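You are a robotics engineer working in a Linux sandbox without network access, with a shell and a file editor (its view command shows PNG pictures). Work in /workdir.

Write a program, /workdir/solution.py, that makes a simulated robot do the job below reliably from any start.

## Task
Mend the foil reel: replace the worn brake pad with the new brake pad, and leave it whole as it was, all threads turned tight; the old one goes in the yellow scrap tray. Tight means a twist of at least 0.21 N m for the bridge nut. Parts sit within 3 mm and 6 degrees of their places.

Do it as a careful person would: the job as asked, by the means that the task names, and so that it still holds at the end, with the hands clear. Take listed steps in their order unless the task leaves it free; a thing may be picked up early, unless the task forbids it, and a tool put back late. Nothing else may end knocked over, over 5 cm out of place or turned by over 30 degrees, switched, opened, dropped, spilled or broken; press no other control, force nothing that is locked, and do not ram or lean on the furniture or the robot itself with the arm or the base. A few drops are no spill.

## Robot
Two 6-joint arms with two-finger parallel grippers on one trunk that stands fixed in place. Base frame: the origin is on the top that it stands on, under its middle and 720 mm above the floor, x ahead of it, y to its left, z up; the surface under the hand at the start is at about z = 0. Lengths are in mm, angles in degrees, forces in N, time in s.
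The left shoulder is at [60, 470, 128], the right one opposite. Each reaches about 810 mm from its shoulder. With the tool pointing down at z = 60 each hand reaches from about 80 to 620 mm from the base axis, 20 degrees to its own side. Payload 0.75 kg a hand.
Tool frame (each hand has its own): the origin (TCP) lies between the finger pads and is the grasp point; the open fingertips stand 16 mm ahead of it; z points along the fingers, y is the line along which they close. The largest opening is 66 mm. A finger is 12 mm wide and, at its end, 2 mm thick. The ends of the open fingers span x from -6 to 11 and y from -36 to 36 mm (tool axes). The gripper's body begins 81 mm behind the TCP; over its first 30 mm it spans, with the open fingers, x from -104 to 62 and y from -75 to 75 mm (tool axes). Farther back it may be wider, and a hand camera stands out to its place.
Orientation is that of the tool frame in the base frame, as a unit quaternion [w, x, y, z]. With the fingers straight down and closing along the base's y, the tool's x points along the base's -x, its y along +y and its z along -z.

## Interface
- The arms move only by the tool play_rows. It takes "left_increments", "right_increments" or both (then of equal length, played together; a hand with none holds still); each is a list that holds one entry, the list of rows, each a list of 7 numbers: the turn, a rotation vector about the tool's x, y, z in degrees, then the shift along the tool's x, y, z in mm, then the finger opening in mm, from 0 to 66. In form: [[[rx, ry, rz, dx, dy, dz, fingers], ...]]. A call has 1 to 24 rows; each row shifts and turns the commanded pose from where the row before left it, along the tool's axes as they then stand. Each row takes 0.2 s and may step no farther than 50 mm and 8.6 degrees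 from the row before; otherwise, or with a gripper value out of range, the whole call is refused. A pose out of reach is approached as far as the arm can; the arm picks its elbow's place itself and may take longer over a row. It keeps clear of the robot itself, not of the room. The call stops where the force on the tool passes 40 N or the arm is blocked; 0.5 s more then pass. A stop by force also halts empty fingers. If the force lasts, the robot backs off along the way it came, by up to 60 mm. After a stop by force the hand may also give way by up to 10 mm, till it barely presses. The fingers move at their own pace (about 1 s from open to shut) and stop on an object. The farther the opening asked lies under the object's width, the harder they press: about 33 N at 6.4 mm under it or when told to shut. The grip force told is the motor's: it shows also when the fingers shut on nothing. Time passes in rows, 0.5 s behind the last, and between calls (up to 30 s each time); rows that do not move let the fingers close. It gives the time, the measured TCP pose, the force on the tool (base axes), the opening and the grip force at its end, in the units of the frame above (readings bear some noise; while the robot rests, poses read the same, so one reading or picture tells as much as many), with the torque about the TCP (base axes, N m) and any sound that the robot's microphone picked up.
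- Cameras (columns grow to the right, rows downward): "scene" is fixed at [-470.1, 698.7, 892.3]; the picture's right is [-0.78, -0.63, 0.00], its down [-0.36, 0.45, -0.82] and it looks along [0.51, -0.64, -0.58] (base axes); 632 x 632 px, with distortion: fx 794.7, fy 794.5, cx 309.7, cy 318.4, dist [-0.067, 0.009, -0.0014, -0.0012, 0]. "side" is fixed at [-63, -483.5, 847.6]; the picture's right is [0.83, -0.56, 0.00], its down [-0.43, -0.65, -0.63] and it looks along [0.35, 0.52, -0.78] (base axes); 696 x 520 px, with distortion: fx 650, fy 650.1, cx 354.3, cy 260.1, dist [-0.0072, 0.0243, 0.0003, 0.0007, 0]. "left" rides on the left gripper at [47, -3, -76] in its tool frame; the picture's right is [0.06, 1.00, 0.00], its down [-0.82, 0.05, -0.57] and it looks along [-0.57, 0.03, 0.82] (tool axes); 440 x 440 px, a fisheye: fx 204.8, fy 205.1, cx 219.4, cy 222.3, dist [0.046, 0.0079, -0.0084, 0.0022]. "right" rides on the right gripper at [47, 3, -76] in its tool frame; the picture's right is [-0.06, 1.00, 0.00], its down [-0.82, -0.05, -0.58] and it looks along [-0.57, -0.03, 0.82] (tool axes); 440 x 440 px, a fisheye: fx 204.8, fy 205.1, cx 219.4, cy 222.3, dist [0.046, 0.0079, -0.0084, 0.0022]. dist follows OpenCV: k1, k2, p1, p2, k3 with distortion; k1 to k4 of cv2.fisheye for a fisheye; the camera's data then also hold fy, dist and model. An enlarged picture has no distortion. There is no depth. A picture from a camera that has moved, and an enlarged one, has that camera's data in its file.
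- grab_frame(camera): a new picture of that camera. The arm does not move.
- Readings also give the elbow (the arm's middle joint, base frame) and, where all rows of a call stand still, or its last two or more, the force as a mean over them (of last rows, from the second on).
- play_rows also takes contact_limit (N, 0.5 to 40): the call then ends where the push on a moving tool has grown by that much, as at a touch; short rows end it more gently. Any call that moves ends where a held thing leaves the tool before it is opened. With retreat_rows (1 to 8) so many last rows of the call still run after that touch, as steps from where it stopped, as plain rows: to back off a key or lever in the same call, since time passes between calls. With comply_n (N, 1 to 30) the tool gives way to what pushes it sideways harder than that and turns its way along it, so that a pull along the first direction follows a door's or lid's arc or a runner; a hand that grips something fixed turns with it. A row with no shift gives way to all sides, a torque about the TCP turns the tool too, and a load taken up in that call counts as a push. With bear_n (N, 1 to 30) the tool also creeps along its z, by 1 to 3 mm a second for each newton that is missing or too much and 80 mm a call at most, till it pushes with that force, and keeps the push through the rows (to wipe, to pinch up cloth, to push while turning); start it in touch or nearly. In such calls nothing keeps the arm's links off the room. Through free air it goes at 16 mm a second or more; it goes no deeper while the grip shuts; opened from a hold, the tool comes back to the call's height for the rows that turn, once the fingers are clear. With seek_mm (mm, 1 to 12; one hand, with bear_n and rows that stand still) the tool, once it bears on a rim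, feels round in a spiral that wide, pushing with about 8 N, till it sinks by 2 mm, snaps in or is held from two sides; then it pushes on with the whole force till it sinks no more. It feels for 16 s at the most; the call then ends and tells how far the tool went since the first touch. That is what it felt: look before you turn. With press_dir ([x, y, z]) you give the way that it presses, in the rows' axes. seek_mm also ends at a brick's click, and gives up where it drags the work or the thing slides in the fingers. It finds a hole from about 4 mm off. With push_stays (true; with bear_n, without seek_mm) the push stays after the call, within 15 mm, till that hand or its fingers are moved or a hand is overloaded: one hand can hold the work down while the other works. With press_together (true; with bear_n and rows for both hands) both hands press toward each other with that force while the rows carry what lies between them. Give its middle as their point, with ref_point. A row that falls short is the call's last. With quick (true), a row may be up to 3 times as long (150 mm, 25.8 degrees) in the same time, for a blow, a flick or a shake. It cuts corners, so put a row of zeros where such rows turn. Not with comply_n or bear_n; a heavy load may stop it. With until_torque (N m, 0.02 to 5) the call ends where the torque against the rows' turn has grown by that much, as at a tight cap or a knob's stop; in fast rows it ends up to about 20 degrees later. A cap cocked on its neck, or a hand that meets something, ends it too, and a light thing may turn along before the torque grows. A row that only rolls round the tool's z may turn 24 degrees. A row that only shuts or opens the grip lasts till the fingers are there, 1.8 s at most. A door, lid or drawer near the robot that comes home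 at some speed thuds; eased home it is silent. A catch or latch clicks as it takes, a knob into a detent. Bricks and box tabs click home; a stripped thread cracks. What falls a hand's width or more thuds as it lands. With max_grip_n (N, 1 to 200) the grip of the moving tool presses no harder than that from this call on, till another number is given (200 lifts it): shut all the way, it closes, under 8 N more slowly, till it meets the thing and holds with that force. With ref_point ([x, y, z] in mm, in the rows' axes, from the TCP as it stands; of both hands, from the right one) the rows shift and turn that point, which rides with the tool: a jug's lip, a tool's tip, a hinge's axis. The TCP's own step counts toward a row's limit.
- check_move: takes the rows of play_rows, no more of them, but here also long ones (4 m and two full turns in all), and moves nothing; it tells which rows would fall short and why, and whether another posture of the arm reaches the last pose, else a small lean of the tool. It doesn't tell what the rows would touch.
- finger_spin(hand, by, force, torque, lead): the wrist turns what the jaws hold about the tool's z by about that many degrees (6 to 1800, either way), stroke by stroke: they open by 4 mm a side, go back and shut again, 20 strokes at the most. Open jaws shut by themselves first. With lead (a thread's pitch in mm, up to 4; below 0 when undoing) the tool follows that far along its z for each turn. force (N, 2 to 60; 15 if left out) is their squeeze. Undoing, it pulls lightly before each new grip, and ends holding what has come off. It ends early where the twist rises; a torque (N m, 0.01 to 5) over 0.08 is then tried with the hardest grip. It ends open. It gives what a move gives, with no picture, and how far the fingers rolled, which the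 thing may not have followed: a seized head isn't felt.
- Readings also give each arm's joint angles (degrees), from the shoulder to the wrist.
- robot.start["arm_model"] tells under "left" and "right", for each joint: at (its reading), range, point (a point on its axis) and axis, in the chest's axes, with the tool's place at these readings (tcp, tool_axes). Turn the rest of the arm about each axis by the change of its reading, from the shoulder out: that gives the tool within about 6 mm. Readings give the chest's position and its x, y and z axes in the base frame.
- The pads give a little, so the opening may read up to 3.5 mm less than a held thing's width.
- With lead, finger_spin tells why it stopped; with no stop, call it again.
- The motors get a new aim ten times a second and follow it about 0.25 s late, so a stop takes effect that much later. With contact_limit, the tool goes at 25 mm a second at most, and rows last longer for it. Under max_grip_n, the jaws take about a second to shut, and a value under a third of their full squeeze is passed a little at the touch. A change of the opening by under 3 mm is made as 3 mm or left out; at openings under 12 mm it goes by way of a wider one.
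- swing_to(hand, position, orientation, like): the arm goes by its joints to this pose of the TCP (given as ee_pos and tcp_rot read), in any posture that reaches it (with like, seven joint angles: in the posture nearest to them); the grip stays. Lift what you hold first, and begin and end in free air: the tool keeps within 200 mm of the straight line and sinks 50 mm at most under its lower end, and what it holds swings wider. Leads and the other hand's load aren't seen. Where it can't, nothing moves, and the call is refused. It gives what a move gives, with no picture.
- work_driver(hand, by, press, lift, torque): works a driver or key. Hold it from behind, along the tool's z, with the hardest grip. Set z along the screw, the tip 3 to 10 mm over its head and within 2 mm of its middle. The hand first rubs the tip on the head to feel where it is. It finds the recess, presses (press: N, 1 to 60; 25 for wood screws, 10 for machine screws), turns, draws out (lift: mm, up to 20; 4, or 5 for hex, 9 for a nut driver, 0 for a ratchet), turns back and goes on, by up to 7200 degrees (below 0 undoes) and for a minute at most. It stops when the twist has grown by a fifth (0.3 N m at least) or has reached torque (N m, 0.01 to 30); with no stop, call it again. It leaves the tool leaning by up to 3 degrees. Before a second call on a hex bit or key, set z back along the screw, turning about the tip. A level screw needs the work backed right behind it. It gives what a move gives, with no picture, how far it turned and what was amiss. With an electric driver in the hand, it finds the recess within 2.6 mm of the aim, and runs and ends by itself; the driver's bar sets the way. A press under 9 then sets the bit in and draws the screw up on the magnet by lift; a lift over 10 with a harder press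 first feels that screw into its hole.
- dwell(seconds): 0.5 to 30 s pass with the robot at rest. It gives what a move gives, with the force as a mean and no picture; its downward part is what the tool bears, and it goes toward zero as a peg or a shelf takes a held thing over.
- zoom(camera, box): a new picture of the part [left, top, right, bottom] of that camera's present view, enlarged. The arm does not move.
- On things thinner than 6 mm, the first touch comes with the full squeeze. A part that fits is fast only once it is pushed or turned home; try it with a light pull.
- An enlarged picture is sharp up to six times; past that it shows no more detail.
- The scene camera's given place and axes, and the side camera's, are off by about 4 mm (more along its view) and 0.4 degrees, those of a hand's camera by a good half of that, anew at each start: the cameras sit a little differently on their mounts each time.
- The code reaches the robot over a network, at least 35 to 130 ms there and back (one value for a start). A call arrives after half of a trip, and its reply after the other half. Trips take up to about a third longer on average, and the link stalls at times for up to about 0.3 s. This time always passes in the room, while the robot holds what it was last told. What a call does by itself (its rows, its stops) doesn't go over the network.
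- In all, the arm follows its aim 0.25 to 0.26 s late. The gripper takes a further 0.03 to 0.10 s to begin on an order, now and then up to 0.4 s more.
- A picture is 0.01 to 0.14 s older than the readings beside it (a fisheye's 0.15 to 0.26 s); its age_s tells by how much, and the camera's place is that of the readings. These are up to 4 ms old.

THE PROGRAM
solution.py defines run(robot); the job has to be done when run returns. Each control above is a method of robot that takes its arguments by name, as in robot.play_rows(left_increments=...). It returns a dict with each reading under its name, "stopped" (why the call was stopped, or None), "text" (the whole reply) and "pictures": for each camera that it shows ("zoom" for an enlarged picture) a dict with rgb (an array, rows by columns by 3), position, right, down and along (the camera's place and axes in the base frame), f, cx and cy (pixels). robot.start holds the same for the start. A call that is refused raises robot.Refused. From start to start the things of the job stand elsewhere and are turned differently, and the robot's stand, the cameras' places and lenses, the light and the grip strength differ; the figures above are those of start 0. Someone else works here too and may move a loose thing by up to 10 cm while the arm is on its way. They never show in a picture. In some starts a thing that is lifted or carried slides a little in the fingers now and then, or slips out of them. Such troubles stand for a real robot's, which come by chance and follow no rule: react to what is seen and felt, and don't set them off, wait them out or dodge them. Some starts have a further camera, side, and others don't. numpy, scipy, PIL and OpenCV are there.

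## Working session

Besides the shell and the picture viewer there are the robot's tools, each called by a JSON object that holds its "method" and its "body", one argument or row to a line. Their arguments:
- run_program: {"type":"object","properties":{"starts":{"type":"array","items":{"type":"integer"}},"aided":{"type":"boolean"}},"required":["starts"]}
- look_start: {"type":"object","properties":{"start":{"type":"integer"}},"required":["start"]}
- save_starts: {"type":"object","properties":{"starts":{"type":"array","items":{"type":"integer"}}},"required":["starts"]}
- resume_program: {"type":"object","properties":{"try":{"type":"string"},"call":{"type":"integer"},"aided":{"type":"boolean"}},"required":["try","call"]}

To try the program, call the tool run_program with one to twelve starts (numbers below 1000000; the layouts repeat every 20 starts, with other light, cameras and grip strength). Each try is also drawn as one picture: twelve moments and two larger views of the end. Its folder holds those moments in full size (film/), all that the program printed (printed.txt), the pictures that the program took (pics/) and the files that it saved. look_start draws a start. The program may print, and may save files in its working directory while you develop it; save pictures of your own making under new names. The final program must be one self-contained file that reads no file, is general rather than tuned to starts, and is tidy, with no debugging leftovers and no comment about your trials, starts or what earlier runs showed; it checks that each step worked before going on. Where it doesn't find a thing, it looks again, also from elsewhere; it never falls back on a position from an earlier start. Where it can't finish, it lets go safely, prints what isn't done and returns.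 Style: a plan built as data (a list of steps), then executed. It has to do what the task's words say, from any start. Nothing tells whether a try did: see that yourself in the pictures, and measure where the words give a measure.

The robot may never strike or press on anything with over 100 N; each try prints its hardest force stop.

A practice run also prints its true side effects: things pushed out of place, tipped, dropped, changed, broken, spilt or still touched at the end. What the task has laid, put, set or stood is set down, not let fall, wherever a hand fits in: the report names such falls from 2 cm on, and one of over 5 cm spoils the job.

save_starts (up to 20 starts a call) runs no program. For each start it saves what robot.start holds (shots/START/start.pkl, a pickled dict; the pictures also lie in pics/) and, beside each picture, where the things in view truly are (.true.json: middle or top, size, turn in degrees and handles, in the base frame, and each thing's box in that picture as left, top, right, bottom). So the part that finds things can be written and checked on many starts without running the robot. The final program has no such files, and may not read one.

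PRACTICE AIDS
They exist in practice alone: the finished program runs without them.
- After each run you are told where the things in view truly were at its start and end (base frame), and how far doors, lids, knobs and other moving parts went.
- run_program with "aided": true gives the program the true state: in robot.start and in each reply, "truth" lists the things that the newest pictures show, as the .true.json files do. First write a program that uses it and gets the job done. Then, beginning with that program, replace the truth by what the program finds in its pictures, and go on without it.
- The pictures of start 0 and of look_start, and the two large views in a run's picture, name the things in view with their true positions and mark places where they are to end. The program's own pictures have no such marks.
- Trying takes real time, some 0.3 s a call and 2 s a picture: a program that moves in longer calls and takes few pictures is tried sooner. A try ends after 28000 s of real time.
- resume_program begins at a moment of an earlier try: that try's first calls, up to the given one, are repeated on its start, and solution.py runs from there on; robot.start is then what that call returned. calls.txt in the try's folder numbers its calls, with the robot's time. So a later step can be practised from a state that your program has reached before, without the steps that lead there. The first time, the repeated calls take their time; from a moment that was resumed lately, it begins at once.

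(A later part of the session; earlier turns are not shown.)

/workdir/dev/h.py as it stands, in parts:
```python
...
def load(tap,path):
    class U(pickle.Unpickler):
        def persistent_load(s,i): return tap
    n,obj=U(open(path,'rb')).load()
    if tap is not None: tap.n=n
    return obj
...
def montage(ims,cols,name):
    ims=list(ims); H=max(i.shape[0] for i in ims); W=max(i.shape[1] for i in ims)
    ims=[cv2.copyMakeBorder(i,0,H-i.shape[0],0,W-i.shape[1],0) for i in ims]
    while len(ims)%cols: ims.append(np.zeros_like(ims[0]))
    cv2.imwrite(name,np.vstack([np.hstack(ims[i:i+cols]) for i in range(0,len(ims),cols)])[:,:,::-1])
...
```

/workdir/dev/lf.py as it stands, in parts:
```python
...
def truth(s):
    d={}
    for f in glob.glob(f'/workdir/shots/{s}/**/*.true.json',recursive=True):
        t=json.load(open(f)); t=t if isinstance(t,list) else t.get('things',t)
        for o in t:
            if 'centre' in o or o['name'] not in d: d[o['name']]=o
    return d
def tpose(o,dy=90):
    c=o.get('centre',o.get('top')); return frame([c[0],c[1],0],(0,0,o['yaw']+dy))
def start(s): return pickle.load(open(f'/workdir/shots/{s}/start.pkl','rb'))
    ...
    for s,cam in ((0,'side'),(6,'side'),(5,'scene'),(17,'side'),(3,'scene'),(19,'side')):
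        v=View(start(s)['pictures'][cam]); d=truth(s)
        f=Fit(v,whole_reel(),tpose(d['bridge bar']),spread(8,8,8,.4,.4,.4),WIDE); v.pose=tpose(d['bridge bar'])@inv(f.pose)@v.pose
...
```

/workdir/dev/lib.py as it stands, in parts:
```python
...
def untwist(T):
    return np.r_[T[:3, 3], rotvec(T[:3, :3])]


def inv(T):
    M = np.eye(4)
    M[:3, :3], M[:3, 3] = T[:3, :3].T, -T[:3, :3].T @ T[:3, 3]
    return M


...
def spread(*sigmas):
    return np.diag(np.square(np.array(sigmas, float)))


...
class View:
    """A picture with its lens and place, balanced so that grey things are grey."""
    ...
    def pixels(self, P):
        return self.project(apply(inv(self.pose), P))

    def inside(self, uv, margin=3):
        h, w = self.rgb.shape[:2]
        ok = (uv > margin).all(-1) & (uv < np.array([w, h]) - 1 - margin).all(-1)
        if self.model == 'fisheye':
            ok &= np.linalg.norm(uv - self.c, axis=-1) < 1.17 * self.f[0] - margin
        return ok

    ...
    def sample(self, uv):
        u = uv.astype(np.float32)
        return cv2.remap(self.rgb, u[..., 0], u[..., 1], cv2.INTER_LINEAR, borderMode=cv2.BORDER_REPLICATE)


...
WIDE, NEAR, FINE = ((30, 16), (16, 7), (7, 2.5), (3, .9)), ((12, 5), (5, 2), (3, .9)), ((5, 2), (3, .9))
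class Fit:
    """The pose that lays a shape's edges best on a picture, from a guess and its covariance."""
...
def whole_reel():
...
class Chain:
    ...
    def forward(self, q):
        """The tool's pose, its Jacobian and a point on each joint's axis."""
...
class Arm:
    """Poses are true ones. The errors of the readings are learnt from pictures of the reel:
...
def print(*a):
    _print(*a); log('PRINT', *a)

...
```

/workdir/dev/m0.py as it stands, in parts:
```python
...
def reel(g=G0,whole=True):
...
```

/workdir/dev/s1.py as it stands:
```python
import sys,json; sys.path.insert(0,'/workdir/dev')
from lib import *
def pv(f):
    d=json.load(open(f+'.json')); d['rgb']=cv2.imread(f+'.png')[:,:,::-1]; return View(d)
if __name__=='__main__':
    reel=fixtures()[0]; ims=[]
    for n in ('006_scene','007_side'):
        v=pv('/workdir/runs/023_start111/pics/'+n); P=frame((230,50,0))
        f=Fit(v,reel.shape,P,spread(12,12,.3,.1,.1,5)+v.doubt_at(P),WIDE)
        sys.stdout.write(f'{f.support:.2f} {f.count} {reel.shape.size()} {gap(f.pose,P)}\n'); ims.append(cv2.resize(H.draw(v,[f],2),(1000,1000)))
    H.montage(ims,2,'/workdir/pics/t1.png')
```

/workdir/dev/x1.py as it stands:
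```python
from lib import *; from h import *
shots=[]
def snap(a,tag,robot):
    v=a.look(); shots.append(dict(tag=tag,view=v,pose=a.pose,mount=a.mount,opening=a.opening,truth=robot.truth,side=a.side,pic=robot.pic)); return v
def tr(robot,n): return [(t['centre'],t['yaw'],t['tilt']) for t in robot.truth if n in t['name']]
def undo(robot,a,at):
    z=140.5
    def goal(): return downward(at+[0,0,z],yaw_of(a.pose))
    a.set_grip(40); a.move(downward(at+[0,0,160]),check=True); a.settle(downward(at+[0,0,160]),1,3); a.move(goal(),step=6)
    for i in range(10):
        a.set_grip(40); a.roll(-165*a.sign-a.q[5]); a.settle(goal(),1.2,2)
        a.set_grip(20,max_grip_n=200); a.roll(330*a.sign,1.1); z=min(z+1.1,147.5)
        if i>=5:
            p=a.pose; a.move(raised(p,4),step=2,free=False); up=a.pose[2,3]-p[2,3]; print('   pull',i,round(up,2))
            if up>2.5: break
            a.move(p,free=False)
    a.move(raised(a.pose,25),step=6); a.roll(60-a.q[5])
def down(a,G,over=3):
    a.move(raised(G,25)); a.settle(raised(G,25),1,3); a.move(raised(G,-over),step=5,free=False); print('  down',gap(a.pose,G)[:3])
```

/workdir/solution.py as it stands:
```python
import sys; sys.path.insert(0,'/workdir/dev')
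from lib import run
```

```bash
cd /workdir; grep -A22 -E '^== (753|755) ' runs/027_start142/tap.txt | cut -c1-400; head -12 runs/027_start155/log.txt | cut -c1-200; grep -E 'take|put|sweep' runs/027_start155/log.txt | cut -c1-200; awk '/===== 10/{p=1} /===== 11/{p=0} p' runs/027_start155/log.txt | cut -c1-220
```

```text
== 753 play_rows {'left_increments': 21} stopped=None
time_s: 1256.2
left_ee_pos: [126.5, 2.8, 160.0]
left_tcp_rot: [-0.273, -0.663, 0.665, -0.212]
left_force: [0.4, 6.8, 3.4]
left_ft_torque: [-0.06, -0.04, -0.26]
left_opening: 29.6
left_gripper_force: 29.6
left_joint angles: [76.2, 2.2, 0.0, 110.0, 26.0, 32.0, 148.2]
left_elbow: [77.0, 401.0, 424.9]
left hand out of reach, approached as far as the arm can: row 11 (row 11: the arm would meet the robot's body; short by 5.0 mm and 1.0 degrees)
right_ee_pos: [238.4, -390.7, 224.1]
right_tcp_rot: [0.008, -0.259, 0.966, 0.008]
right_force: [0.2, -0.1, -0.4]
right_ft_torque: [0.01, 0.03, 0.0]
right_opening: 43.9
right_gripper_force: 0.0
right_joint angles: [23.1, -32.0, 0.0, 120.1, 0.9, 90.8, -7.0]
right_elbow: [-40.0, -511.9, 413.8]
left joints allow a turn about the tool's z of: [0.0, -20.0]
chest position: [-0.1, -0.1, 127.9]
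chest axes: [[1.0, 0.0, 0.0], [0.0, 1.0, 0.0], [0.0, 0.0, 1.0]]
== 754 dwell {'seconds': 1} stopped=None
--
== 755 play_rows {'left_increments': 2} stopped=None
time_s: 1258.5
left_ee_pos: [126.5, 2.6, 160.0]
left_tcp_rot: [-0.271, -0.663, 0.665, -0.212]
left_force: [0.5, 5.0, 0.3]
left_ft_torque: [-0.24, -0.1, -0.2]
left_opening: 29.6
left_gripper_force: 29.6
left_joint angles: [76.3, 2.3, 0.0, 109.9, 25.7, 32.0, 148.6]
left_elbow: [77.0, 401.0, 424.9]
left hand out of reach, approached as far as the arm can: row 1 (row 1: the arm would meet the robot's body; short by 13.0 mm and 1.0 degrees)
right_ee_pos: [238.4, -390.7, 224.1]
right_tcp_rot: [0.008, -0.259, 0.966, 0.008]
right_force: [-0.8, 0.2, 0.9]
right_ft_torque: [0.0, 0.02, 0.06]
right_opening: 43.9
right_gripper_force: 0.1
right_joint angles: [23.1, -32.0, 0.0, 120.1, 0.9, 90.8, -7.0]
right_elbow: [-40.0, -511.9, 413.8]
left joints allow a turn about the tool's z of: [0.0, -20.0]
chest position: [-0.1, -0.1, 127.9]
chest axes: [[1.0, 0.0, 0.0], [0.0, 1.0, 0.0], [0.0, 0.0, 1.0]]
== 756 dwell {'seconds': 1} stopped=None
#0 ===== 0 ('survey',) t 0.00 0.00 cpu 0.14
#2 mount left 0.85 [1.7 -1.5 0.7 0.1 0.2 -0.0]
#4 mount right 0.85 [-0.4 1.4 3.4 -0.1 0.1 0.0]
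#6 search reel 2 False 0.74 [128.3 50.4 0.0 0.0 0.0 -0.2] T[([130.0, 50.0, 117.0], -90.0, 0)]
#8 learn left [8.8 7.0 -3.7 1.2 -0.9 0.1] sup 0.73 n 595
#10 learn left [-0.3 0.6 0.3 0.1 0.0 -0.1] sup 0.72 n 413
#12 learn left [-0.0 -0.7 -0.1 -0.0 -0.0 0.1] sup 0.68 n 484
#15 learn right [-21.3 -5.8 2.9 0.4 2.8 3.5] sup 0.72 n 565
#17 learn right [-0.2 -0.0 0.3 -0.0 -0.0 -0.1] sup 0.78 n 352
#19 learn right [0.6 1.3 0.2 0.2 -0.0 0.1] sup 0.72 n 505
#22 search leaflet 8 False 0.80 [360.2 32.9 0.0 0.0 0.0 12.9] T[([361.0, 33.0, 133.0], -77.0, 0)]
#22 search scrap tray 8 False 0.86 [55.1 -144.6 0.0 0.0 0.0 -25.5] T[(None, -115.0, None), ([58.0, -145.0, 14.0], -115.0, 0)]
#27 sweep left nut left 130 14.00 [74.7 7.9 92.2 4.6 93.8 24.3] [74.5 -9.6 112.9 5.6 65.1 152.2]
#115 put left nut table left 4.19 20 [140.0 240.0 0.0 0.0 0.0 20.0] 20.00 [56.3 -11.7 132.8 16.6 65.3 67.8]
#124 sweep right nut right 130 26.00 [74.6 0.8 103.9 16.6 52.6 144.4] [74.8 36.4 50.0 14.5 117.4 24.2]
#220 put right nut table right 4.93 -30 [200.0 -160.0 0.0 0.0 0.0 -30.0] -30.00 [47.8 5.6 115.5 30.8 67.5 60.7]
#229 take bridge bar left 31.01 0 87.49 36.19 [73.6 -6.4 117.0 21.9 39.0 147.9]
#242 put bridge bar table left 10.19 0 [280.0 380.0 0.0 0.0 0.0 -30.0] 57.50 [-2.0 0.8 126.0 26.6 80.6 45.0]
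#253 take spring right 17.24 -20 -20.15 21.00 [72.4 32.1 56.5 23.7 90.5 88.8]
#267 put spring table right 8.68 0 [160.0 -260.0 0.0 0.0 0.0 0.0] -20.00 [44.9 -11.6 133.2 22.1 68.5 52.2]
#277 take flange left 16.20 0 -0.15 14.00 [73.6 16.3 79.9 12.3 89.0 72.5]
#291 put flange table left 10.30 0 [400.0 360.0 0.0 0.0 0.0 0.0] -0.01 [15.9 14.8 98.0 2.9 80.8 14.8]
#302 take foil roll right 17.35 -10 -10.15 17.00 [74.2 36.9 42.1 20.0 102.3 83.9]
#318 put foil roll table right 9.36 0 [260.0 -300.0 0.0 0.0 0.0 0.0] -10.00 [30.2 -4.5 119.1 13.0 78.4 33.2]
#326 take hub right 18.76 -10 -10.15 17.00 [74.2 37.2 41.6 20.0 102.7 84.1]
#339 put hub table right 11.80 0 [400.0 -280.0 0.0 0.0 0.0 0.0] -10.00 [22.5 19.9 86.0 12.3 89.0 27.2]
#350 take worn pad right 16.78 -180 179.85 26.00 [71.5 42.2 40.0 28.1 105.3 -107.1]
#366 put worn pad tray right 0.00 0 [53.2 -144.1 4.0 0.0 0.0 -25.6] 154.37 [72.3 -3.7 126.3 34.3 58.1 -103.3]
#369 put worn pad tray right 0.00 0 [60.2 -147.7 3.2 0.2 -0.1 -25.4] 154.56 [70.8 -3.9 126.6 34.2 58.5 -104.9]
#380 take new pad left 18.90 170 170.00 32.00 [72.7 0.2 124.3 28.1 74.9 -130.2]
#394 put new pad reel left 6.08 10 [128.3 50.4 18.0 0.0 0.0 9.8] 179.85 [66.4 21.6 77.3 27.9 96.1 -114.7]
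#409 take hub right 8.04 -10 -10.00 17.21 [23.2 19.7 86.4 12.0 89.1 28.0]
#416 take hub right 8.04 10 10.00 17.29 [25.9 21.7 83.3 7.5 92.2 11.6]
#417 take hub right 8.04 -30 -30.00 17.23 [21.2 17.1 90.4 16.1 84.3 44.6]
#429 put hub reel right 2.45 20 [128.3 50.4 27.0 0.0 0.0 19.8] -10.15 [74.2 37.0 41.9 19.8 102.4 84.0]
#451 take foil roll right 8.11 -10 -10.00 17.08 [29.1 -3.7 118.2 13.6 79.7 31.9]
#464 put foil roll reel right 2.94 0 [128.3 50.4 32.0 0.0 0.0 -0.2] -10.15 [74.4 37.4 41.2 19.3 102.9 84.3]
#484 take flange left 5.83 0 -0.00 14.10 [15.9 15.4 97.3 2.7 82.1 15.0]
#496 put flange reel left 2.09 0 [128.3 50.4 82.0 0.0 0.0 -0.2] -0.15 [73.9 16.2 80.1 11.8 88.8 72.9]
#514 take spring right 10.15 -20 -20.00 21.14 [44.1 -11.3 133.0 23.1 69.7 51.2]
#527 put spring reel right 2.94 0 [128.3 50.4 96.0 0.0 0.0 -0.2] -20.15 [73.0 32.6 55.3 22.4 91.3 89.8]
#539 take bridge bar left 18.84 0 59.61 44.99 [-7.4 4.0 127.1 33.1 83.4 37.1]
#552 put bridge bar reel left 3.35 0 [128.3 50.4 112.0 0.0 0.0 -0.2] 89.51 [74.7 -10.0 125.6 29.3 24.4 140.6]
#583 take left nut left 4.33 0 20.00 8.08 [63.3 -13.7 132.5 8.1 63.5 78.9]
#597 put left nut reel left 0.67 0 [128.5 130.4 129.5 0.0 0.0 -0.2] -0.15 [73.3 0.4 99.9 7.1 83.5 72.0]
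#614 sweep left nut left 130 14.00 [74.7 8.0 92.0 4.6 94.1 24.3] [74.4 -9.5 112.7 5.7 65.3 152.1]
#715 take right nut right 5.22 0 -30.00 13.98 [55.2 2.7 114.9 18.2 64.9 74.4]
#730 put right nut reel right 0 0 [128.1 -29.6 129.5 0.0 0.0 -0.2] -0.15 [72.3 19.7 74.1 18.1 91.6 68.3]
#740 sweep right nut right 130 26.00 [74.6 1.0 103.5 16.1 52.9 144.9] [74.6 36.8 49.4 14.7 117.7 24.3]
#409 ===== 10 ('bring', 'hub', 'reel') t 861.30 820.60 cpu 71.33
#409 take hub right 8.04 -10 -10.00 17.21 [23.2 19.7 86.4 12.0 89.1 28.0]
#410 way 1 1 [1, 1] [21.9, 58.1]
#414 sight hub [0.3 1.5 -0.4 0.1 0.1 -0.0] [397.0 -275.5 -0.4 -0.0 0.3 0.0] T[([401.0, -274.0, 27.0], -89.0, 0)] sup 0.72 n 123
#415 PRINT bring hub reel: the right arm was stopped in row 4 (right hand): the force on the tool passed its limit at 40 N (the readings are from after the stop)
#416 take hub right 8.04 10 10.00 17.29 [25.9 21.7 83.3 7.5 92.2 11.6]
#417 PRINT bring hub reel: the right arm was stopped in row 4 (right hand): the force on the tool passed its limit at 44 N (the readings are from after the stop)
#417 take hub right 8.04 -30 -30.00 17.23 [21.2 17.1 90.4 16.1 84.3 44.6]
#419 sight hub [-0.0 0.4 -0.2 0.0 -0.3 0.0] [397.0 -275.1 -0.6 -0.0 0.0 0.0] T[([401.0, -274.0, 27.0], -89.0, 0)] sup 0.78 n 123
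#421 sight hub [0.3 -0.7 0.2 -0.1 -0.1 0.0] [397.3 -275.9 -0.4 -0.1 -0.1 0.0] T[([401.0, -274.0, 27.0], -89.0, 0)] sup 0.73 n 123
#426 at [-0.3 -0.3 -0.1 -0.1 -0.0 -0.1]
#427 clamp hub 23.20 27.00
#429 load hub [-0.3 0.2 -0.2 -0.0 0.2 -0.0] [394.3 -276.4 69.4 -0.4 0.6 -0.4] T[([398.0, -275.0, 96.0], -89.0, 0)] sup 0.69 n 100
#429 put hub reel right 2.45 20 [128.3 50.4 27.0 0.0 0.0 19.8] -10.15 [74.2 37.0 41.9 19.8 102.4 84.0]
#429 way 1 2 [3, 3] [19.7, 25.5]
#431 learn right [-0.3 0.2 0.2 -0.0 0.1 -0.0] sup 0.75 n 303
#431 load hub [0.0 -0.1 0.5 -0.2 0.1 -0.0] [128.4 50.4 140.9 -1.9 -0.7 20.4] T[([130.0, 50.0, 168.0], -64.0, 2)] sup 0.66 n 100
#433 learn right [0.0 -0.3 0.1 -0.1 -0.0 0.0] sup 0.75 n 292
#433 load hub [0.1 -0.0 0.1 -0.1 -0.0 -0.0] [128.9 54.1 120.4 -0.1 0.3 19.7] T[([131.0, 54.0, 148.0], -60.0, 0)] sup 0.69 n 99
#442 mouth (0, 0) [-0.1 -0.1 3.9 -0.0 0.2 0.6] T[([131.0, 50.0, 152.0], -59.0, 1)]
#443 enter 6.50 0 [-0.1 0.4 -7.6 -0.2 0.3 -0.1] [3.0, 13.5, 1.7] T[([131.0, 50.0, 141.0], -60.0, 1)]
#444 sink 99.00 3 [-0.7 0.5 -5.8 -0.3 0.2 -0.1] [4.8, 14.4, 1.0]
#445 sink 79.00 3 [-0.6 0.7 -1.3 -0.0 0.0 0.0] [3.3, 9.5, 0.5]
#446 sink 59.00 3 [-0.6 -0.0 -3.1 -0.3 0.2 -0.0] [-0.3, 1.1, 1.5]
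#447 sink 39.00 3 [-0.6 -0.1 -3.2 -0.2 0.1 -0.1] [0.3, 1.6, 1.3]
#448 sink 27.00 3 [-0.6 0.0 -0.6 0.0 0.1 0.0] [1.1, 3.3, 5.7]
#451 learn right [-0.2 -0.3 -0.1 -0.1 0.0 0.0] sup 0.77 n 345
#451 tip hub [-0.1 -0.2 0.9 -0.2 -0.3 0.0] T[([130.0, 50.0, 54.0], -60.0, 0)] sup 0.84 n 102
```

```bash
cd /workdir; for n in 339 340 341 342 343 344 345 346 347 348 349 410 411 412 413 414 415 416 417 418 419 420 421 422 423; do grep -A22 -E "^== $n " runs/027_start155/tap.txt | awk 'NR==1{print;next} /^==/{exit} /^right_(ee|force|ft|joint|open)|right hand|sound|time/{printf "%s | ", $0} END{print ""}' | cut -c1-420; done
```

```text
== 339 grab_frame {'camera': 'right'} stopped=None

== 340 play_rows {'right_increments': 24} stopped=None
time_s: 751.3 | right_ee_pos: [398.7, -280.2, 150.1] | right_force: [1.7, 0.2, 2.4] | right_ft_torque: [0.06, 0.14, 0.05] | right_opening: 22.6 | right_joint angles: [22.6, 16.1, 0.0, 85.6, 13.0, 92.7, 26.9] | 
== 341 play_rows {'right_increments': 1} stopped=None
time_s: 752.1 | right_ee_pos: [406.2, -276.2, 131.6] | right_force: [-14.2, -3.4, 9.2] | right_ft_torque: [0.12, -2.34, -0.69] | right_opening: 22.6 | right_joint angles: [22.7, 18.5, 0.0, 85.6, 13.2, 90.3, 27.1] | 
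== 342 grab_frame {'camera': 'right'} stopped=None

== 343 play_rows {'right_increments': 6} stopped=None
time_s: 754.4 | right_ee_pos: [406.8, -271.9, 66.5] | right_force: [-17.8, -0.1, 11.4] | right_ft_torque: [0.0, -3.11, -0.43] | right_opening: 22.6 | right_joint angles: [23.5, 23.0, 0.0, 91.6, 12.7, 79.8, 25.3] | 
== 344 play_rows {'right_increments': 1} stopped=None
time_s: 755.2 | right_ee_pos: [406.5, -272.9, 65.0] | right_force: [-16.4, -0.5, 6.5] | right_ft_torque: [-0.08, -2.1, -0.07] | right_opening: 22.6 | right_joint angles: [23.5, 23.3, 0.0, 91.6, 12.6, 79.9, 25.3] | 
== 345 play_rows {'right_increments': 1} stopped=None
time_s: 756.0 | right_ee_pos: [405.8, -275.1, 65.7] | right_force: [-12.6, 3.9, -0.5] | right_ft_torque: [-0.26, -1.23, 0.54] | right_opening: 22.6 | right_joint angles: [23.3, 23.3, 0.0, 91.6, 12.5, 80.5, 25.1] | 
== 346 play_rows {'right_increments': 5} stopped=None
time_s: 757.6 | right_ee_pos: [406.9, -274.5, 54.1] | right_force: [-25.5, -0.4, 19.1] | right_ft_torque: [-0.05, -5.02, -0.61] | right_opening: 22.6 | right_joint angles: [23.3, 24.1, 0.0, 92.6, 12.4, 78.2, 26.6] | 
== 347 play_rows {'right_increments': 1} stopped=None
time_s: 758.4 | right_ee_pos: [406.9, -274.6, 54.0] | right_force: [-14.4, 1.0, 8.9] | right_ft_torque: [-0.1, -2.53, 0.03] | right_opening: 22.6 | right_joint angles: [23.4, 24.1, 0.0, 92.6, 12.3, 78.2, 26.6] | 
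== 348 play_rows {'right_increments': 1, 'max_grip_n': 200} stopped=None
time_s: 759.4 | right_ee_pos: [406.7, -275.0, 53.4] | right_force: [-10.9, 2.5, 7.9] | right_ft_torque: [-0.17, -1.88, 0.05] | right_opening: 39.7 | right_joint angles: [23.3, 24.1, 0.0, 92.6, 12.3, 78.2, 26.7] | 
== 349 play_rows {'right_increments': 9} stopped=None
time_s: 761.8 | right_ee_pos: [402.6, -282.5, 103.0] | right_force: [-10.9, 0.5, -11.6] | right_ft_torque: [0.1, 0.22, -0.1] | right_opening: 39.7 | right_joint angles: [22.5, 21.4, 0.0, 87.5, 12.1, 89.1, 29.2] | 
== 410 play_rows {'right_increments': 1, 'max_grip_n': 200} stopped=None
time_s: 863.7 | right_ee_pos: [236.7, -385.1, 227.9] | right_force: [0.3, -0.6, -1.7] | right_ft_torque: [0.1, -0.05, 0.03] | right_opening: 40.0 | right_joint angles: [25.0, -32.2, 0.0, 119.5, 0.7, 91.1, -5.7] | 
== 411 play_rows {'left_increments': 24} stopped=None
time_s: 869.3 | right_ee_pos: [236.8, -385.0, 228.1] | right_force: [0.2, -1.0, -1.1] | right_ft_torque: [0.07, -0.04, 0.03] | right_opening: 40.0 | right_joint angles: [25.0, -32.1, 0.0, 119.5, 0.7, 91.1, -5.7] | 
== 412 play_rows {'left_increments': 2} stopped=None
time_s: 870.3 | right_ee_pos: [236.8, -385.0, 228.1] | right_force: [-0.6, -1.3, 0.2] | right_ft_torque: [0.08, -0.02, 0.03] | right_opening: 40.0 | right_joint angles: [25.0, -32.1, 0.0, 119.5, 0.6, 91.1, -5.7] | 
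== 413 play_rows {'right_increments': 10} stopped=None
time_s: 873.0 | right_ee_pos: [406.4, -279.0, 126.6] | right_force: [-23.1, -6.6, 4.3] | right_ft_torque: [0.31, -2.32, -0.76] | right_opening: 40.0 | right_joint angles: [23.0, 18.9, 0.0, 86.0, 11.8, 90.0, 28.5] | 
== 414 grab_frame {'camera': 'right'} stopped=None

== 415 play_rows {'right_increments': 4} stopped=stopped in row 4 (right hand): the force on the tool passed its limit at 40 N (the readings are from after the stop); the commanded pose is now the measured one
time_s: 874.7 | right_ee_pos: [406.7, -270.3, 110.7] | right_force: [0.9, 0.6, -1.3] | right_ft_torque: [-0.06, -0.05, -0.03] | right_opening: 40.0 | right_joint angles: [24.0, 20.2, 0.0, 87.1, 12.0, 87.0, 28.6] | stopped in row 4 (right hand): the force on the tool passed its limit at 40 N (the readings are from after the stop); the commanded pose is now the measured one | 
== 416 play_rows {'right_increments': 2} stopped=None
time_s: 875.8 | right_ee_pos: [406.4, -267.9, 117.2] | right_force: [-4.9, 0.2, -6.8] | right_ft_torque: [0.1, -0.04, -0.13] | right_opening: 40.0 | right_joint angles: [24.0, 20.0, 0.0, 86.1, 12.7, 88.2, 28.6] | 
== 417 play_rows {'right_increments': 4} stopped=stopped in row 4 (right hand): the force on the tool passed its limit at 44 N (the readings are from after the stop); the commanded pose is now the measured one
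time_s: 877.6 | right_ee_pos: [404.1, -285.0, 121.9] | right_force: [0.5, 2.0, 2.8] | right_ft_torque: [0.06, -0.91, -0.01] | right_opening: 40.0 | right_joint angles: [23.3, 20.2, 0.0, 85.2, 9.7, 92.3, 21.4] | stopped in row 4 (right hand): the force on the tool passed its limit at 44 N (the readings are from after the stop); the commanded pose is now the measured one | 
== 418 play_rows {'right_increments': 6} stopped=None
time_s: 879.9 | right_ee_pos: [412.5, -283.1, 120.2] | right_force: [9.5, 3.2, -0.4] | right_ft_torque: [-0.05, 0.01, 0.17] | right_opening: 40.0 | right_joint angles: [20.3, 16.8, 0.0, 90.4, 15.4, 83.5, 44.7] | 
== 419 grab_frame {'camera': 'right'} stopped=None

== 420 play_rows {'right_increments': 4} stopped=None
time_s: 881.7 | right_ee_pos: [408.4, -279.2, 84.9] | right_force: [2.1, 0.6, 2.4] | right_ft_torque: [-0.1, 0.08, -0.03] | right_opening: 40.0 | right_joint angles: [20.7, 18.8, 0.0, 94.7, 16.6, 77.6, 43.2] | 
== 421 grab_frame {'camera': 'right'} stopped=None

== 422 play_rows {'right_increments': 1} stopped=None
time_s: 883.0 | right_ee_pos: [406.4, -277.0, 81.3] | right_force: [0.2, 0.5, 1.9] | right_ft_torque: [0.04, -0.09, -0.13] | right_opening: 40.0 | right_joint angles: [21.1, 19.3, 0.0, 94.7, 16.5, 77.6, 43.2] | 
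== 423 play_rows {'right_increments': 7} stopped=None
time_s: 885.0 | right_ee_pos: [406.9, -277.2, 46.6] | right_force: [2.5, -0.5, 3.8] | right_ft_torque: [-0.15, 0.07, -0.03] | right_opening: 40.0 | right_joint angles: [21.2, 22.5, 0.0, 97.0, 16.6, 72.6, 41.7] | 
```

View /workdir/runs/027_start155/film.png

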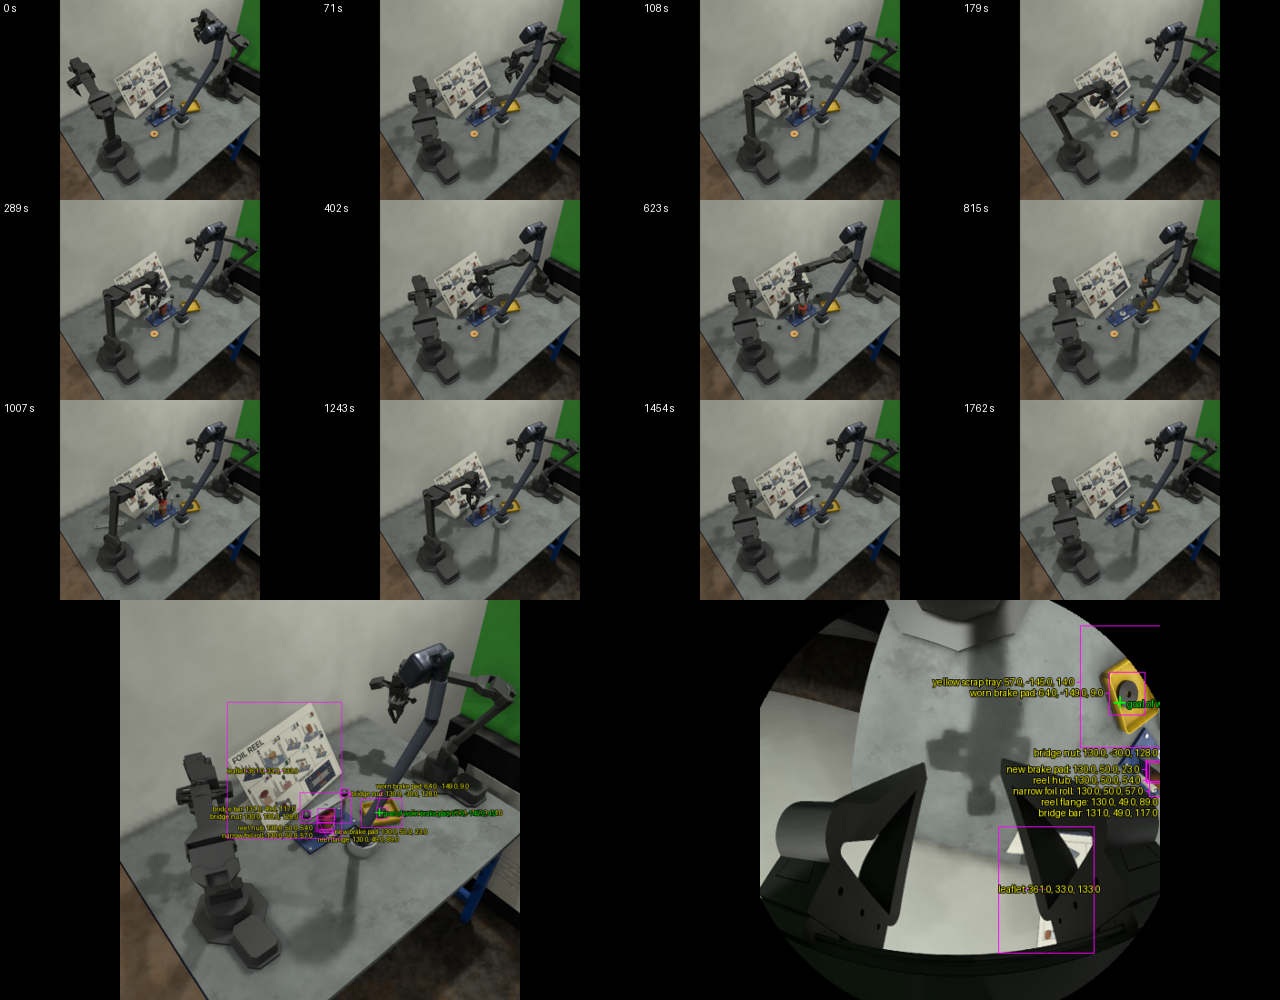

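```bash
cd /workdir; ls shots | head -30; cat > dev/wall.py <<'E'
import sys,json,glob; sys.path.insert(0,'/workdir/dev')
from s1 import *
import lf
ims=[]
for s in map(int,sys.argv[1:]):
    st=lf.start(s); d=lf.truth(s); R=lf.tpose(d['bridge bar'])
    v=View(st['pictures']['scene'])
    f=Fit(v,whole_reel(),R,spread(8,8,8,.4,.4,.4),WIDE); v.pose=R@inv(f.pose)@v.pose
    # top view: x up, y left
    X,Y=np.meshgrid(np.arange(1000,-500,-3.),np.arange(900,-900,-3.),indexing='ij')
    uv=v.pixels(np.stack([X,Y,0*X],-1).reshape(-1,3)).reshape(*X.shape,2)
    im=np.clip(v.sample(uv)*v.inside(uv)[...,None],0,255).astype(np.uint8).copy()
    for k,c in ((300,(255,0,0)),(400,(0,255,0)),(500,(0,0,255))):
        r=int((1000-R[0,3]-k)/3); im[r,::3]=c
    cv2.putText(im,f'{s} reel {R[0,3]:.0f},{R[1,3]:.0f}',(5,20),0,.7,(255,255,0),2); ims.append(im)
H.montage(ims,3,'/workdir/pics/t1.png')
E
python dev/wall.py 15 2 1 6 0 12
```

```text
0
1
10
11
12
13
14
15
16
17
18
19
2
3
4
5
6
7
8
9
```

View /workdir/pics/t1.png

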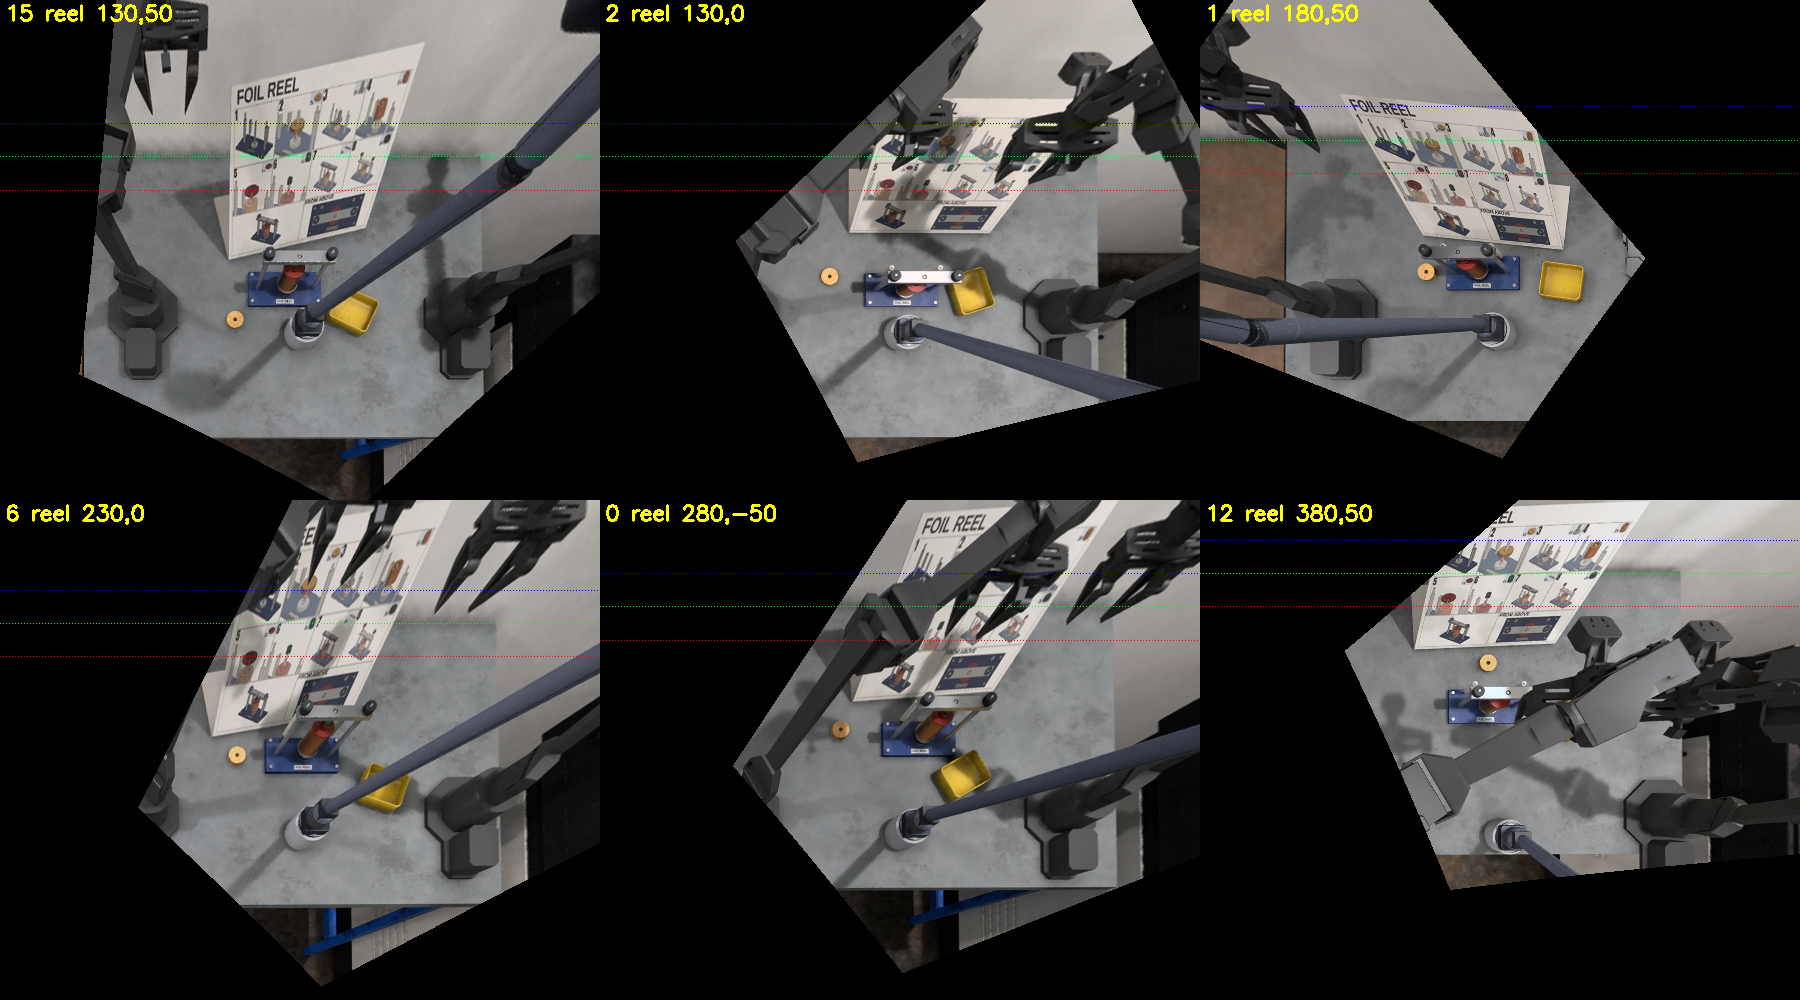

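```bash
cd /workdir; python - <<'E'
import sys; sys.path.insert(0,'dev')
from lib import *
import lf
st=lf.start(2); m=st['arm_model']['left']
for k in m: sys.stdout.write(f'{k} {np.round(m[k],2).tolist()}\n')
for r in ('027_start142','027_start159','027_start155','027_start150','027_start153','024_start121'):
    n,job=H.load(None,f'runs/{r}/ck_01.pkl')
    sys.stdout.write(f'{r} {untwist(job.bench.reel.pose)}\n')
    for a in job.arms: sys.stdout.write(f'   {a.errors[:12]}\n')
E
grep -l "robot's body" runs/*/printed.txt runs/*/tap.txt 2>/dev/null | head -20
```

```text
at [49.74, 5.47, 0.0, 71.43, 0.13, 104.3, 49.41]
range [[-175.0, 175.0], [-104.0, 70.0], [0.0, 0.0], [2.0, 178.0], [-175.0, 175.0], [-105.0, 126.0], [-175.0, 175.0]]
point [[60.0, 470.0, -48.0], [60.0, 470.0, 0.0], [60.0, 470.0, 0.0], [116.8, 402.9, 293.0], [242.7, 254.3, 338.3], [305.6, 179.9, 360.9], [304.0, 181.5, 256.2]]
axis [[0.0, 0.0, -1.0], [0.76, 0.65, 0.0], [0.0, 0.0, 0.0], [0.76, 0.65, 0.0], [-0.63, 0.74, -0.23], [0.76, 0.65, -0.0], [0.02, -0.01, 1.0]]
runs/007_start14/printed.txt
runs/007_start2/printed.txt
runs/007_start7/printed.txt
runs/010_start3/printed.txt
runs/010_start6/printed.txt
runs/008_start2/tap.txt
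runs/008_start7/tap.txt
runs/009_start2/tap.txt
runs/010_start3/tap.txt
runs/010_start6/tap.txt
runs/015_start6/tap.txt
runs/027_start142/tap.txtTraceback (most recent call last):
  File "<stdin>", line 5, in <module>
    return _wrapfunc(a, 'round', decimals=decimals, out=out)
    return _wrapit(obj, method, *args, **kwds)
    result = getattr(arr, method)(*args, **kwds)
numpy._core._exceptions._UFuncOutputCastingError: Cannot cast ufunc 'multiply' output from dtype('float64') to dtype('bool') with casting rule 'same_kind'
```

```bash
cd /workdir; python - <<'E'
import sys; sys.path.insert(0,'dev')
from lib import *
import lf
st=lf.start(2); m=st['arm_model']['left']
for k in list(m)[4:]: sys.stdout.write(f'{k} {m[k]}\n')
for r in ('027_start142','027_start159','027_start155','027_start150','027_start153','024_start121'):
    n,job=H.load(None,f'runs/{r}/ck_01.pkl')
    sys.stdout.write(f'{r} {untwist(job.bench.reel.pose)}\n')
    for a in job.arms: sys.stdout.write(f'   {a.errors[:12]}\n')
sys.stdout.write(str(job.arms[0].chain.wrist))
E
head -c 5000 runs/007_start2/printed.txt; echo; cat runs/007_start2/solution.py | head -60
```

```text
slides [False, False, False, False, False, False, False]
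tcp [302.6, 182.9, 161.2]
tool_axes [[-0.9999, 0.0055, 0.0146], [0.0058, 0.9999, 0.0146], [-0.0145, 0.0147, -0.9998]]
027_start142 [139.69  -3.23   0.     0.     0.    -0.04]
   [-1.57  0.11 -0.    0.34  2.4   0.19  6.99 -2.12  0.49  0.49  0.2  -0.23]
   [-1.52 -0.02  0.25 -0.07  0.92  1.02  4.81 -1.82  0.71 -0.44  0.18 -0.09]
027_start159 [137.19   1.69   0.     0.     0.    -0.05]
   [-1.33 -0.29 -0.49  2.57  1.82 -3.37  7.04  3.27  0.55 -0.    0.13 -0.26]
   [ 0.16  0.14 -0.17 -1.6   0.24 -4.03  3.53  1.08 -0.   -0.14  0.08  0.54]
027_start155 [128.32  50.42   0.     0.     0.    -0.15]
   [ 0.05 -0.04 -0.04  1.23 -0.92 -0.33 -1.49  1.28  0.09  0.02 -0.04  0.19]
   [ 0.34  0.17  0.18 -2.32 -1.16  3.6  -5.35  2.79  0.1  -0.54 -0.16 -0.49]
027_start150 [181.07 -55.16   0.     0.     0.     0.23]
   [-0.59 -0.06 -0.2   0.52 -2.42  4.36 -7.64 -9.13 -0.21  0.38 -0.32  1.09]
   [ 1.41  0.25  0.11 -6.64 -0.07 -3.63 -3.8   2.85 -0.59 -0.03 -0.12  0.19]
027_start153 [185.17  40.57   0.     0.     0.    -0.1 ]
   [-0.71  0.28 -0.62  1.29  0.17  0.68  2.58 -5.95  0.03  0.51  0.09 -0.11]
   [ 0.18 -0.03 -0.01 -1.3  -0.52 -3.96  0.23 -7.61  0.66 -0.2   0.07 -0.02]
024_start121 [180.97  52.05   0.     0.     0.     0.15]
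   [ 0.37  0.07 -0.35 -3.45  1.48 -2.72 -1.08 -1.86  0.05  0.18  0.01 -0.06]
   [-0.21 -0.28 -0.07 -0.59  2.31  1.6   6.58  0.79  0.87 -0.22  0.29  0.76]
[  -0.12    0.02 -199.74][[-175.0, 175.0], [-104.0, 70.0], [0.0, 0.0], [2.0, 178.0], [-175.0, 175.0], [-105.0, 126.0], [-175.0, 175.0]] [[-175.0, 175.0], [-104.0, 70.0], [0.0, 0.0], [2.0, 178.0], [-175.0, 175.0], [-105.0, 126.0], [-175.0, 175.0]]
time_s: 59.6
left_ee_pos: [192.1, -28.2, 178.0]
left_tcp_rot: [-0.015, 0.0, 0.999, 0.03]
left_force: [0.8, -3.7, 3.6]
left_ft_torque: [0.11, -0.02, -0.04]
left_opening: 65.9
left_gripper_force: 0.1
left_joint angles: [74.9, 38.3, 0.0, 42.0, 0.8, 103.4, 75.0]
left_elbow: [121.2, 245.0, 327.0]
right_e
[ 0.10307451 -0.57319583 -0.01524543 -0.0625243  -0.05999571  0.06364598]
[ 0.09261139 -0.53264245 -0.18465279 -0.06278708  0.06899337  0.05495554]
{'stopped': None, 'text': 'left hand would fall short: row 1, 2 (row 1: the arm is stretched; short by 275.0 mm and 0.0 degrees; no clear posture reaches the last pose from here)', 'left hand would fall short': 'row 1, 2 (row 1: the arm is stretched; short by 275.0 mm and 0.0 degrees; no clear posture reaches the last pose from here)', 'pictures': {}}
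time_s: 117.8
left_ee_pos: [200.1, 332.2, 195.0]
left_tcp_rot: [-0.006, -0.001, 1.0, 0.005]
left_force: [0.1, -0.3, 0.2]
left_ft_torque: [0.02, -0.02, 0.02]
left_opening: 65.9
left_gripper_force: 0.0
left_joint angles: [44.5, -30.1, 0.0, 124.5, 0.1, 86.6, 44.6]
left_elbow: [-10.9, 538.8, 416.9]
righ
[ 0.18672382 -0.39140202 -0.12890182  0.04996945  0.11740099  0.12694842]
[ 0.16718613 -0.43744031 -0.16249992  0.07936305  0.08348509  0.10523179]
{'stopped': None, 'text': "right hand would fall short: row 1, 2 (row 1: the arm would meet the robot's body; short by 213.0 mm and 0.0 degrees; no clear posture reaches the last pose from here)", 'right hand would fall short': "row 1, 2 (row 1: the arm would meet the robot's body; short by 213.0 mm and 0.0 degrees; no clear posture reaches the last pose from here)", 'pictures': {}}

import sys; sys.path.insert(0,'/workdir/dev')
from k0 import *
def run(robot):
    log=[]; out={}
    print(robot.start['arm_model']['left']['range'],robot.start['arm_model']['right']['range'])
    A={h:Arm(robot,h,log) for h in ('left','right')}
    for h,sg in (('right',-1),('left',1)):
        a=A[h]; T=a.cmd.copy(); T[2,3]=320
        a.go(T,down([200,sg*330,200],0))
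    for h,sg,p in (('left',1,[200,-30,200]),('right',-1,[180,-60,190])):
        a=A[h]; ch=Chain(robot.start['arm_model'][h])
        a.go(down(p,0),still=2)
        q=lambda:np.array(a.last[h+'_joint angles'])[ch.idx]
        q0=ch.ik(a.cmd,q()); R=[]
        seq=np.r_[np.arange(0,1.6,.3),np.arange(1.5,-1.6,-.15),np.arange(-1.5,1.6,.15),[0,1.5,-1.5,1.5,0,-1.5,-.5,.5,1,1.2]]
        for s in seq:
            qc=q0+s*np.array([.5,1,1,.6,.6,.6])
            a.go(ch.fk(qc)); R.append(np.r_[qc,ch.ik(a.read(),q()),a.last['time_s']])
        a.go(a.cmd,still=5); R.append(np.r_[qc,ch.ik(a.read(),q()),a.last['time_s']])
        out[h]=np.array(R)
        T=a.cmd@np.eye(4); qq=Rot.from_matrix(T[:3,:3]).as_quat()
        r=robot.swing_to(hand=h,position=[float(x) for x in T[:3,3]],orientation=[float(x) for x in qq[[3,0,1,2]]],like=a.last[h+'_joint angles']); a.last=r
        print(r['text'][:300]); print(qc-ch.ik(a.read(),q()))
        a.go(a.cmd,still=3); print(qc-ch.ik(a.read(),q()))
        print(robot.check_move(**{h+'_increments':[[[0,0,0,0,-sg*300,0,66],[0,0,0,200,0,0,66]]]}))
        a.go(down([200,sg*330,200],0))
    pickle.dump(out,open('fr.pkl','wb'))
```

```bash
cd /workdir; cp solution.py dev/stub_backup.py; cat > solution.py <<'E'
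import sys; sys.path.insert(0,'/workdir/dev')
from lib import *
import builtins
def run(robot):
    for side in ('left','right'):
        arm=Arm(robot,side); T0=arm.chain.forward(arm.q)[0]
        for rest in ([2,106,25,38,145],[-10,125,29,25,140],[27,60,20,96,73],[0,100,0,80,70],[-30,120,0,90,70],[-40,60,0,90,70],[30,30,0,100,70],[20,110,25,60,145],[-20,140,25,40,145],[40,70,20,70,70],[10,80,0,90,70]):
            rows=[];T=T0
            qs=[np.array([65.,*rest])]+[np.array([w,*rest]) for w in np.arange(74,96.1,1)]
            for q in qs:
                G=arm.chain.forward(q)[0]; d=untwist(inv(T)@G); rows.append([*map(float,d[3:]),*map(float,d[:3]),66.]); T=G
            try: r=robot.check_move(**{side+'_increments':[rows]})['text']
            except robot.Refused as e: r='REF '+str(e)
            builtins.print(side,rest,arm.chain.forward(qs[3])[0][:3,3].round(),r[:260])
E
```

```text
(no output)
```

{"method": "run_program", "body": {
  "starts": [142],
  "aided": true
}}

```text
start 142: the program ran to its end; ended at 2 s after 22 calls; force stops 0; side effects: none; picture: runs/028_start142/film.png
truly, at the start (base frame, mm): new brake pad middle [170.0, 214.0, 5.0], turned 61.0 degrees; reel hub middle [130.0, 0.0, 54.0], turned -90.0 degrees; narrow foil roll middle [130.0, 0.0, 57.0], turned -90.0 degrees; reel flange middle [130.0, 0.0, 89.0], turned -90.0 degrees; brake spring middle [130.0, 0.0, 104.0], turned -90.0 degrees; bridge bar middle [130.0, 0.0, 117.0], turned -90.0 degrees; bridge nut middle [130.0, 80.0, 129.0], turned -90.0 degrees; bridge nut middle [130.0, -80.0, 129.0], turned -90.0 degrees; yellow scrap tray top [122.0, -198.0, 4.0], turned -162.0 degrees; leaflet middle [397.0, -55.0, 133.0], turned -90.0 degrees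; yellow scrap tray middle [122.0, -198.0, 14.0], turned -162.0 degrees
truly, at the end (base frame, mm): new brake pad middle [170.0, 214.0, 5.0], turned 61.0 degrees; reel hub middle [130.0, 0.0, 54.0], turned -90.0 degrees; narrow foil roll middle [130.0, 0.0, 57.0], turned -90.0 degrees; reel flange middle [130.0, 0.0, 89.0], turned -90.0 degrees; brake spring middle [130.0, 0.0, 104.0], turned -90.0 degrees; bridge bar middle [130.0, 0.0, 117.0], turned -90.0 degrees; bridge nut middle [130.0, 80.0, 129.0], turned -90.0 degrees; bridge nut middle [130.0, -80.0, 129.0], turned -90.0 degrees; yellow scrap tray top [122.0, -198.0, 4.0], turned -162.0 degrees; leaflet middle [397.0, -55.0, 133.0], turned -90.0 degrees; yellow scrap tray middle [122.0, -198.0, 14.0], turned -162.0 degrees
 11, 12, 13, 14, 15, 16, 17, 18, 19, 20, 21, 22, 23, 24 (row 5: the arm would meet the robot's body; short by 3.0 mm and 0.0 degrees; no clear posture reaches the last pose from here)
right [0, 100, 0, 80, 70] [ 146. -126.  176.] right hand would fall short: row 6, 7, 8, 9, 10, 11, 12, 13, 14, 15, 16, 17, 18, 19, 20, 21, 22, 23, 24 (row 6: the arm would meet the robot's body; short by 8.0 mm and 1.0 degrees; no clear posture reaches the last pose from here)
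right [-30, 120, 0, 90, 70] [ 109. -274.  218.] right hand would fall short: row 6, 7, 8, 9, 10, 11, 12, 13, 14, 15, 16, 17, 18, 19, 20, 21, 22, 23, 24 (row 6: the arm would meet the robot's body; short by 5.0 mm and 1.0 degrees; no clear posture reaches the last pose from here; it does with the tool turned
right [-40, 60, 0, 90, 70] [  95. -331.  610.] right hand would fall short: row 1, 2, 3, 4, 5, 6, 7, 8, 9, 10, 11, 12, 13, 14, 15, 16, 17, 18, 19, 20, 21, 22, 23, 24 (row 1: the arm can't take that pose from this posture; short by 68.0 mm and 11.0 degrees; no clear posture reaches the last pose from here; 
right [30, 30, 0, 100, 70] [188.  44. 320.] right hand would fall short: row 5, 6, 7, 8, 9, 10, 11, 12, 13, 14, 15, 16, 17, 18, 19, 20, 21, 22, 23, 24 (row 5: the arm would meet the robot's body; short by 3.0 mm and 0.0 degrees; no clear posture reaches the last pose from here)
right [20, 110, 25, 60, 145] [ 77. -99.  12.] right hand would fall short: row 6, 7, 8, 9, 10, 11, 12, 13, 14, 15, 16, 17, 18, 19, 20, 21, 22, 23, 24 (row 6: the arm would meet the robot's body; short by 8.0 mm and 1.0 degrees; no clear posture reaches the last pose from here)
right [-20, 140, 25, 40, 145] [  77. -178.  103.] right hand would fall short: row 6, 7, 8, 9, 10, 11, 12, 13, 14, 15, 16, 17, 18, 19, 20, 21, 22, 23, 24 (row 6: the arm would meet the robot's body; short by 7.0 mm and 1.0 degrees; no clear posture reaches the last pose from here; it does with the tool turned
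right [40, 70, 20, 70, 70] [125.  54.  28.] right hand would fall short: row 6, 7, 8, 9, 10, 11, 12, 13, 14, 15, 16, 17, 18, 19, 20, 21, 22, 23, 24 (row 6: the arm would meet the robot's body; short by 11.0 mm and 1.0 degrees; no clear posture reaches the last pose from here)
right [10, 80, 0, 90, 70] [159. -71. 213.] right hand would fall short: row 6, 7, 8, 9, 10, 11, 12, 13, 14, 15, 16, 17, 18, 19, 20, 21, 22, 23, 24 (row 6: the arm would meet the robot's body; short by 10.0 mm and 1.0 degrees; no clear posture reaches the last pose from here)
```

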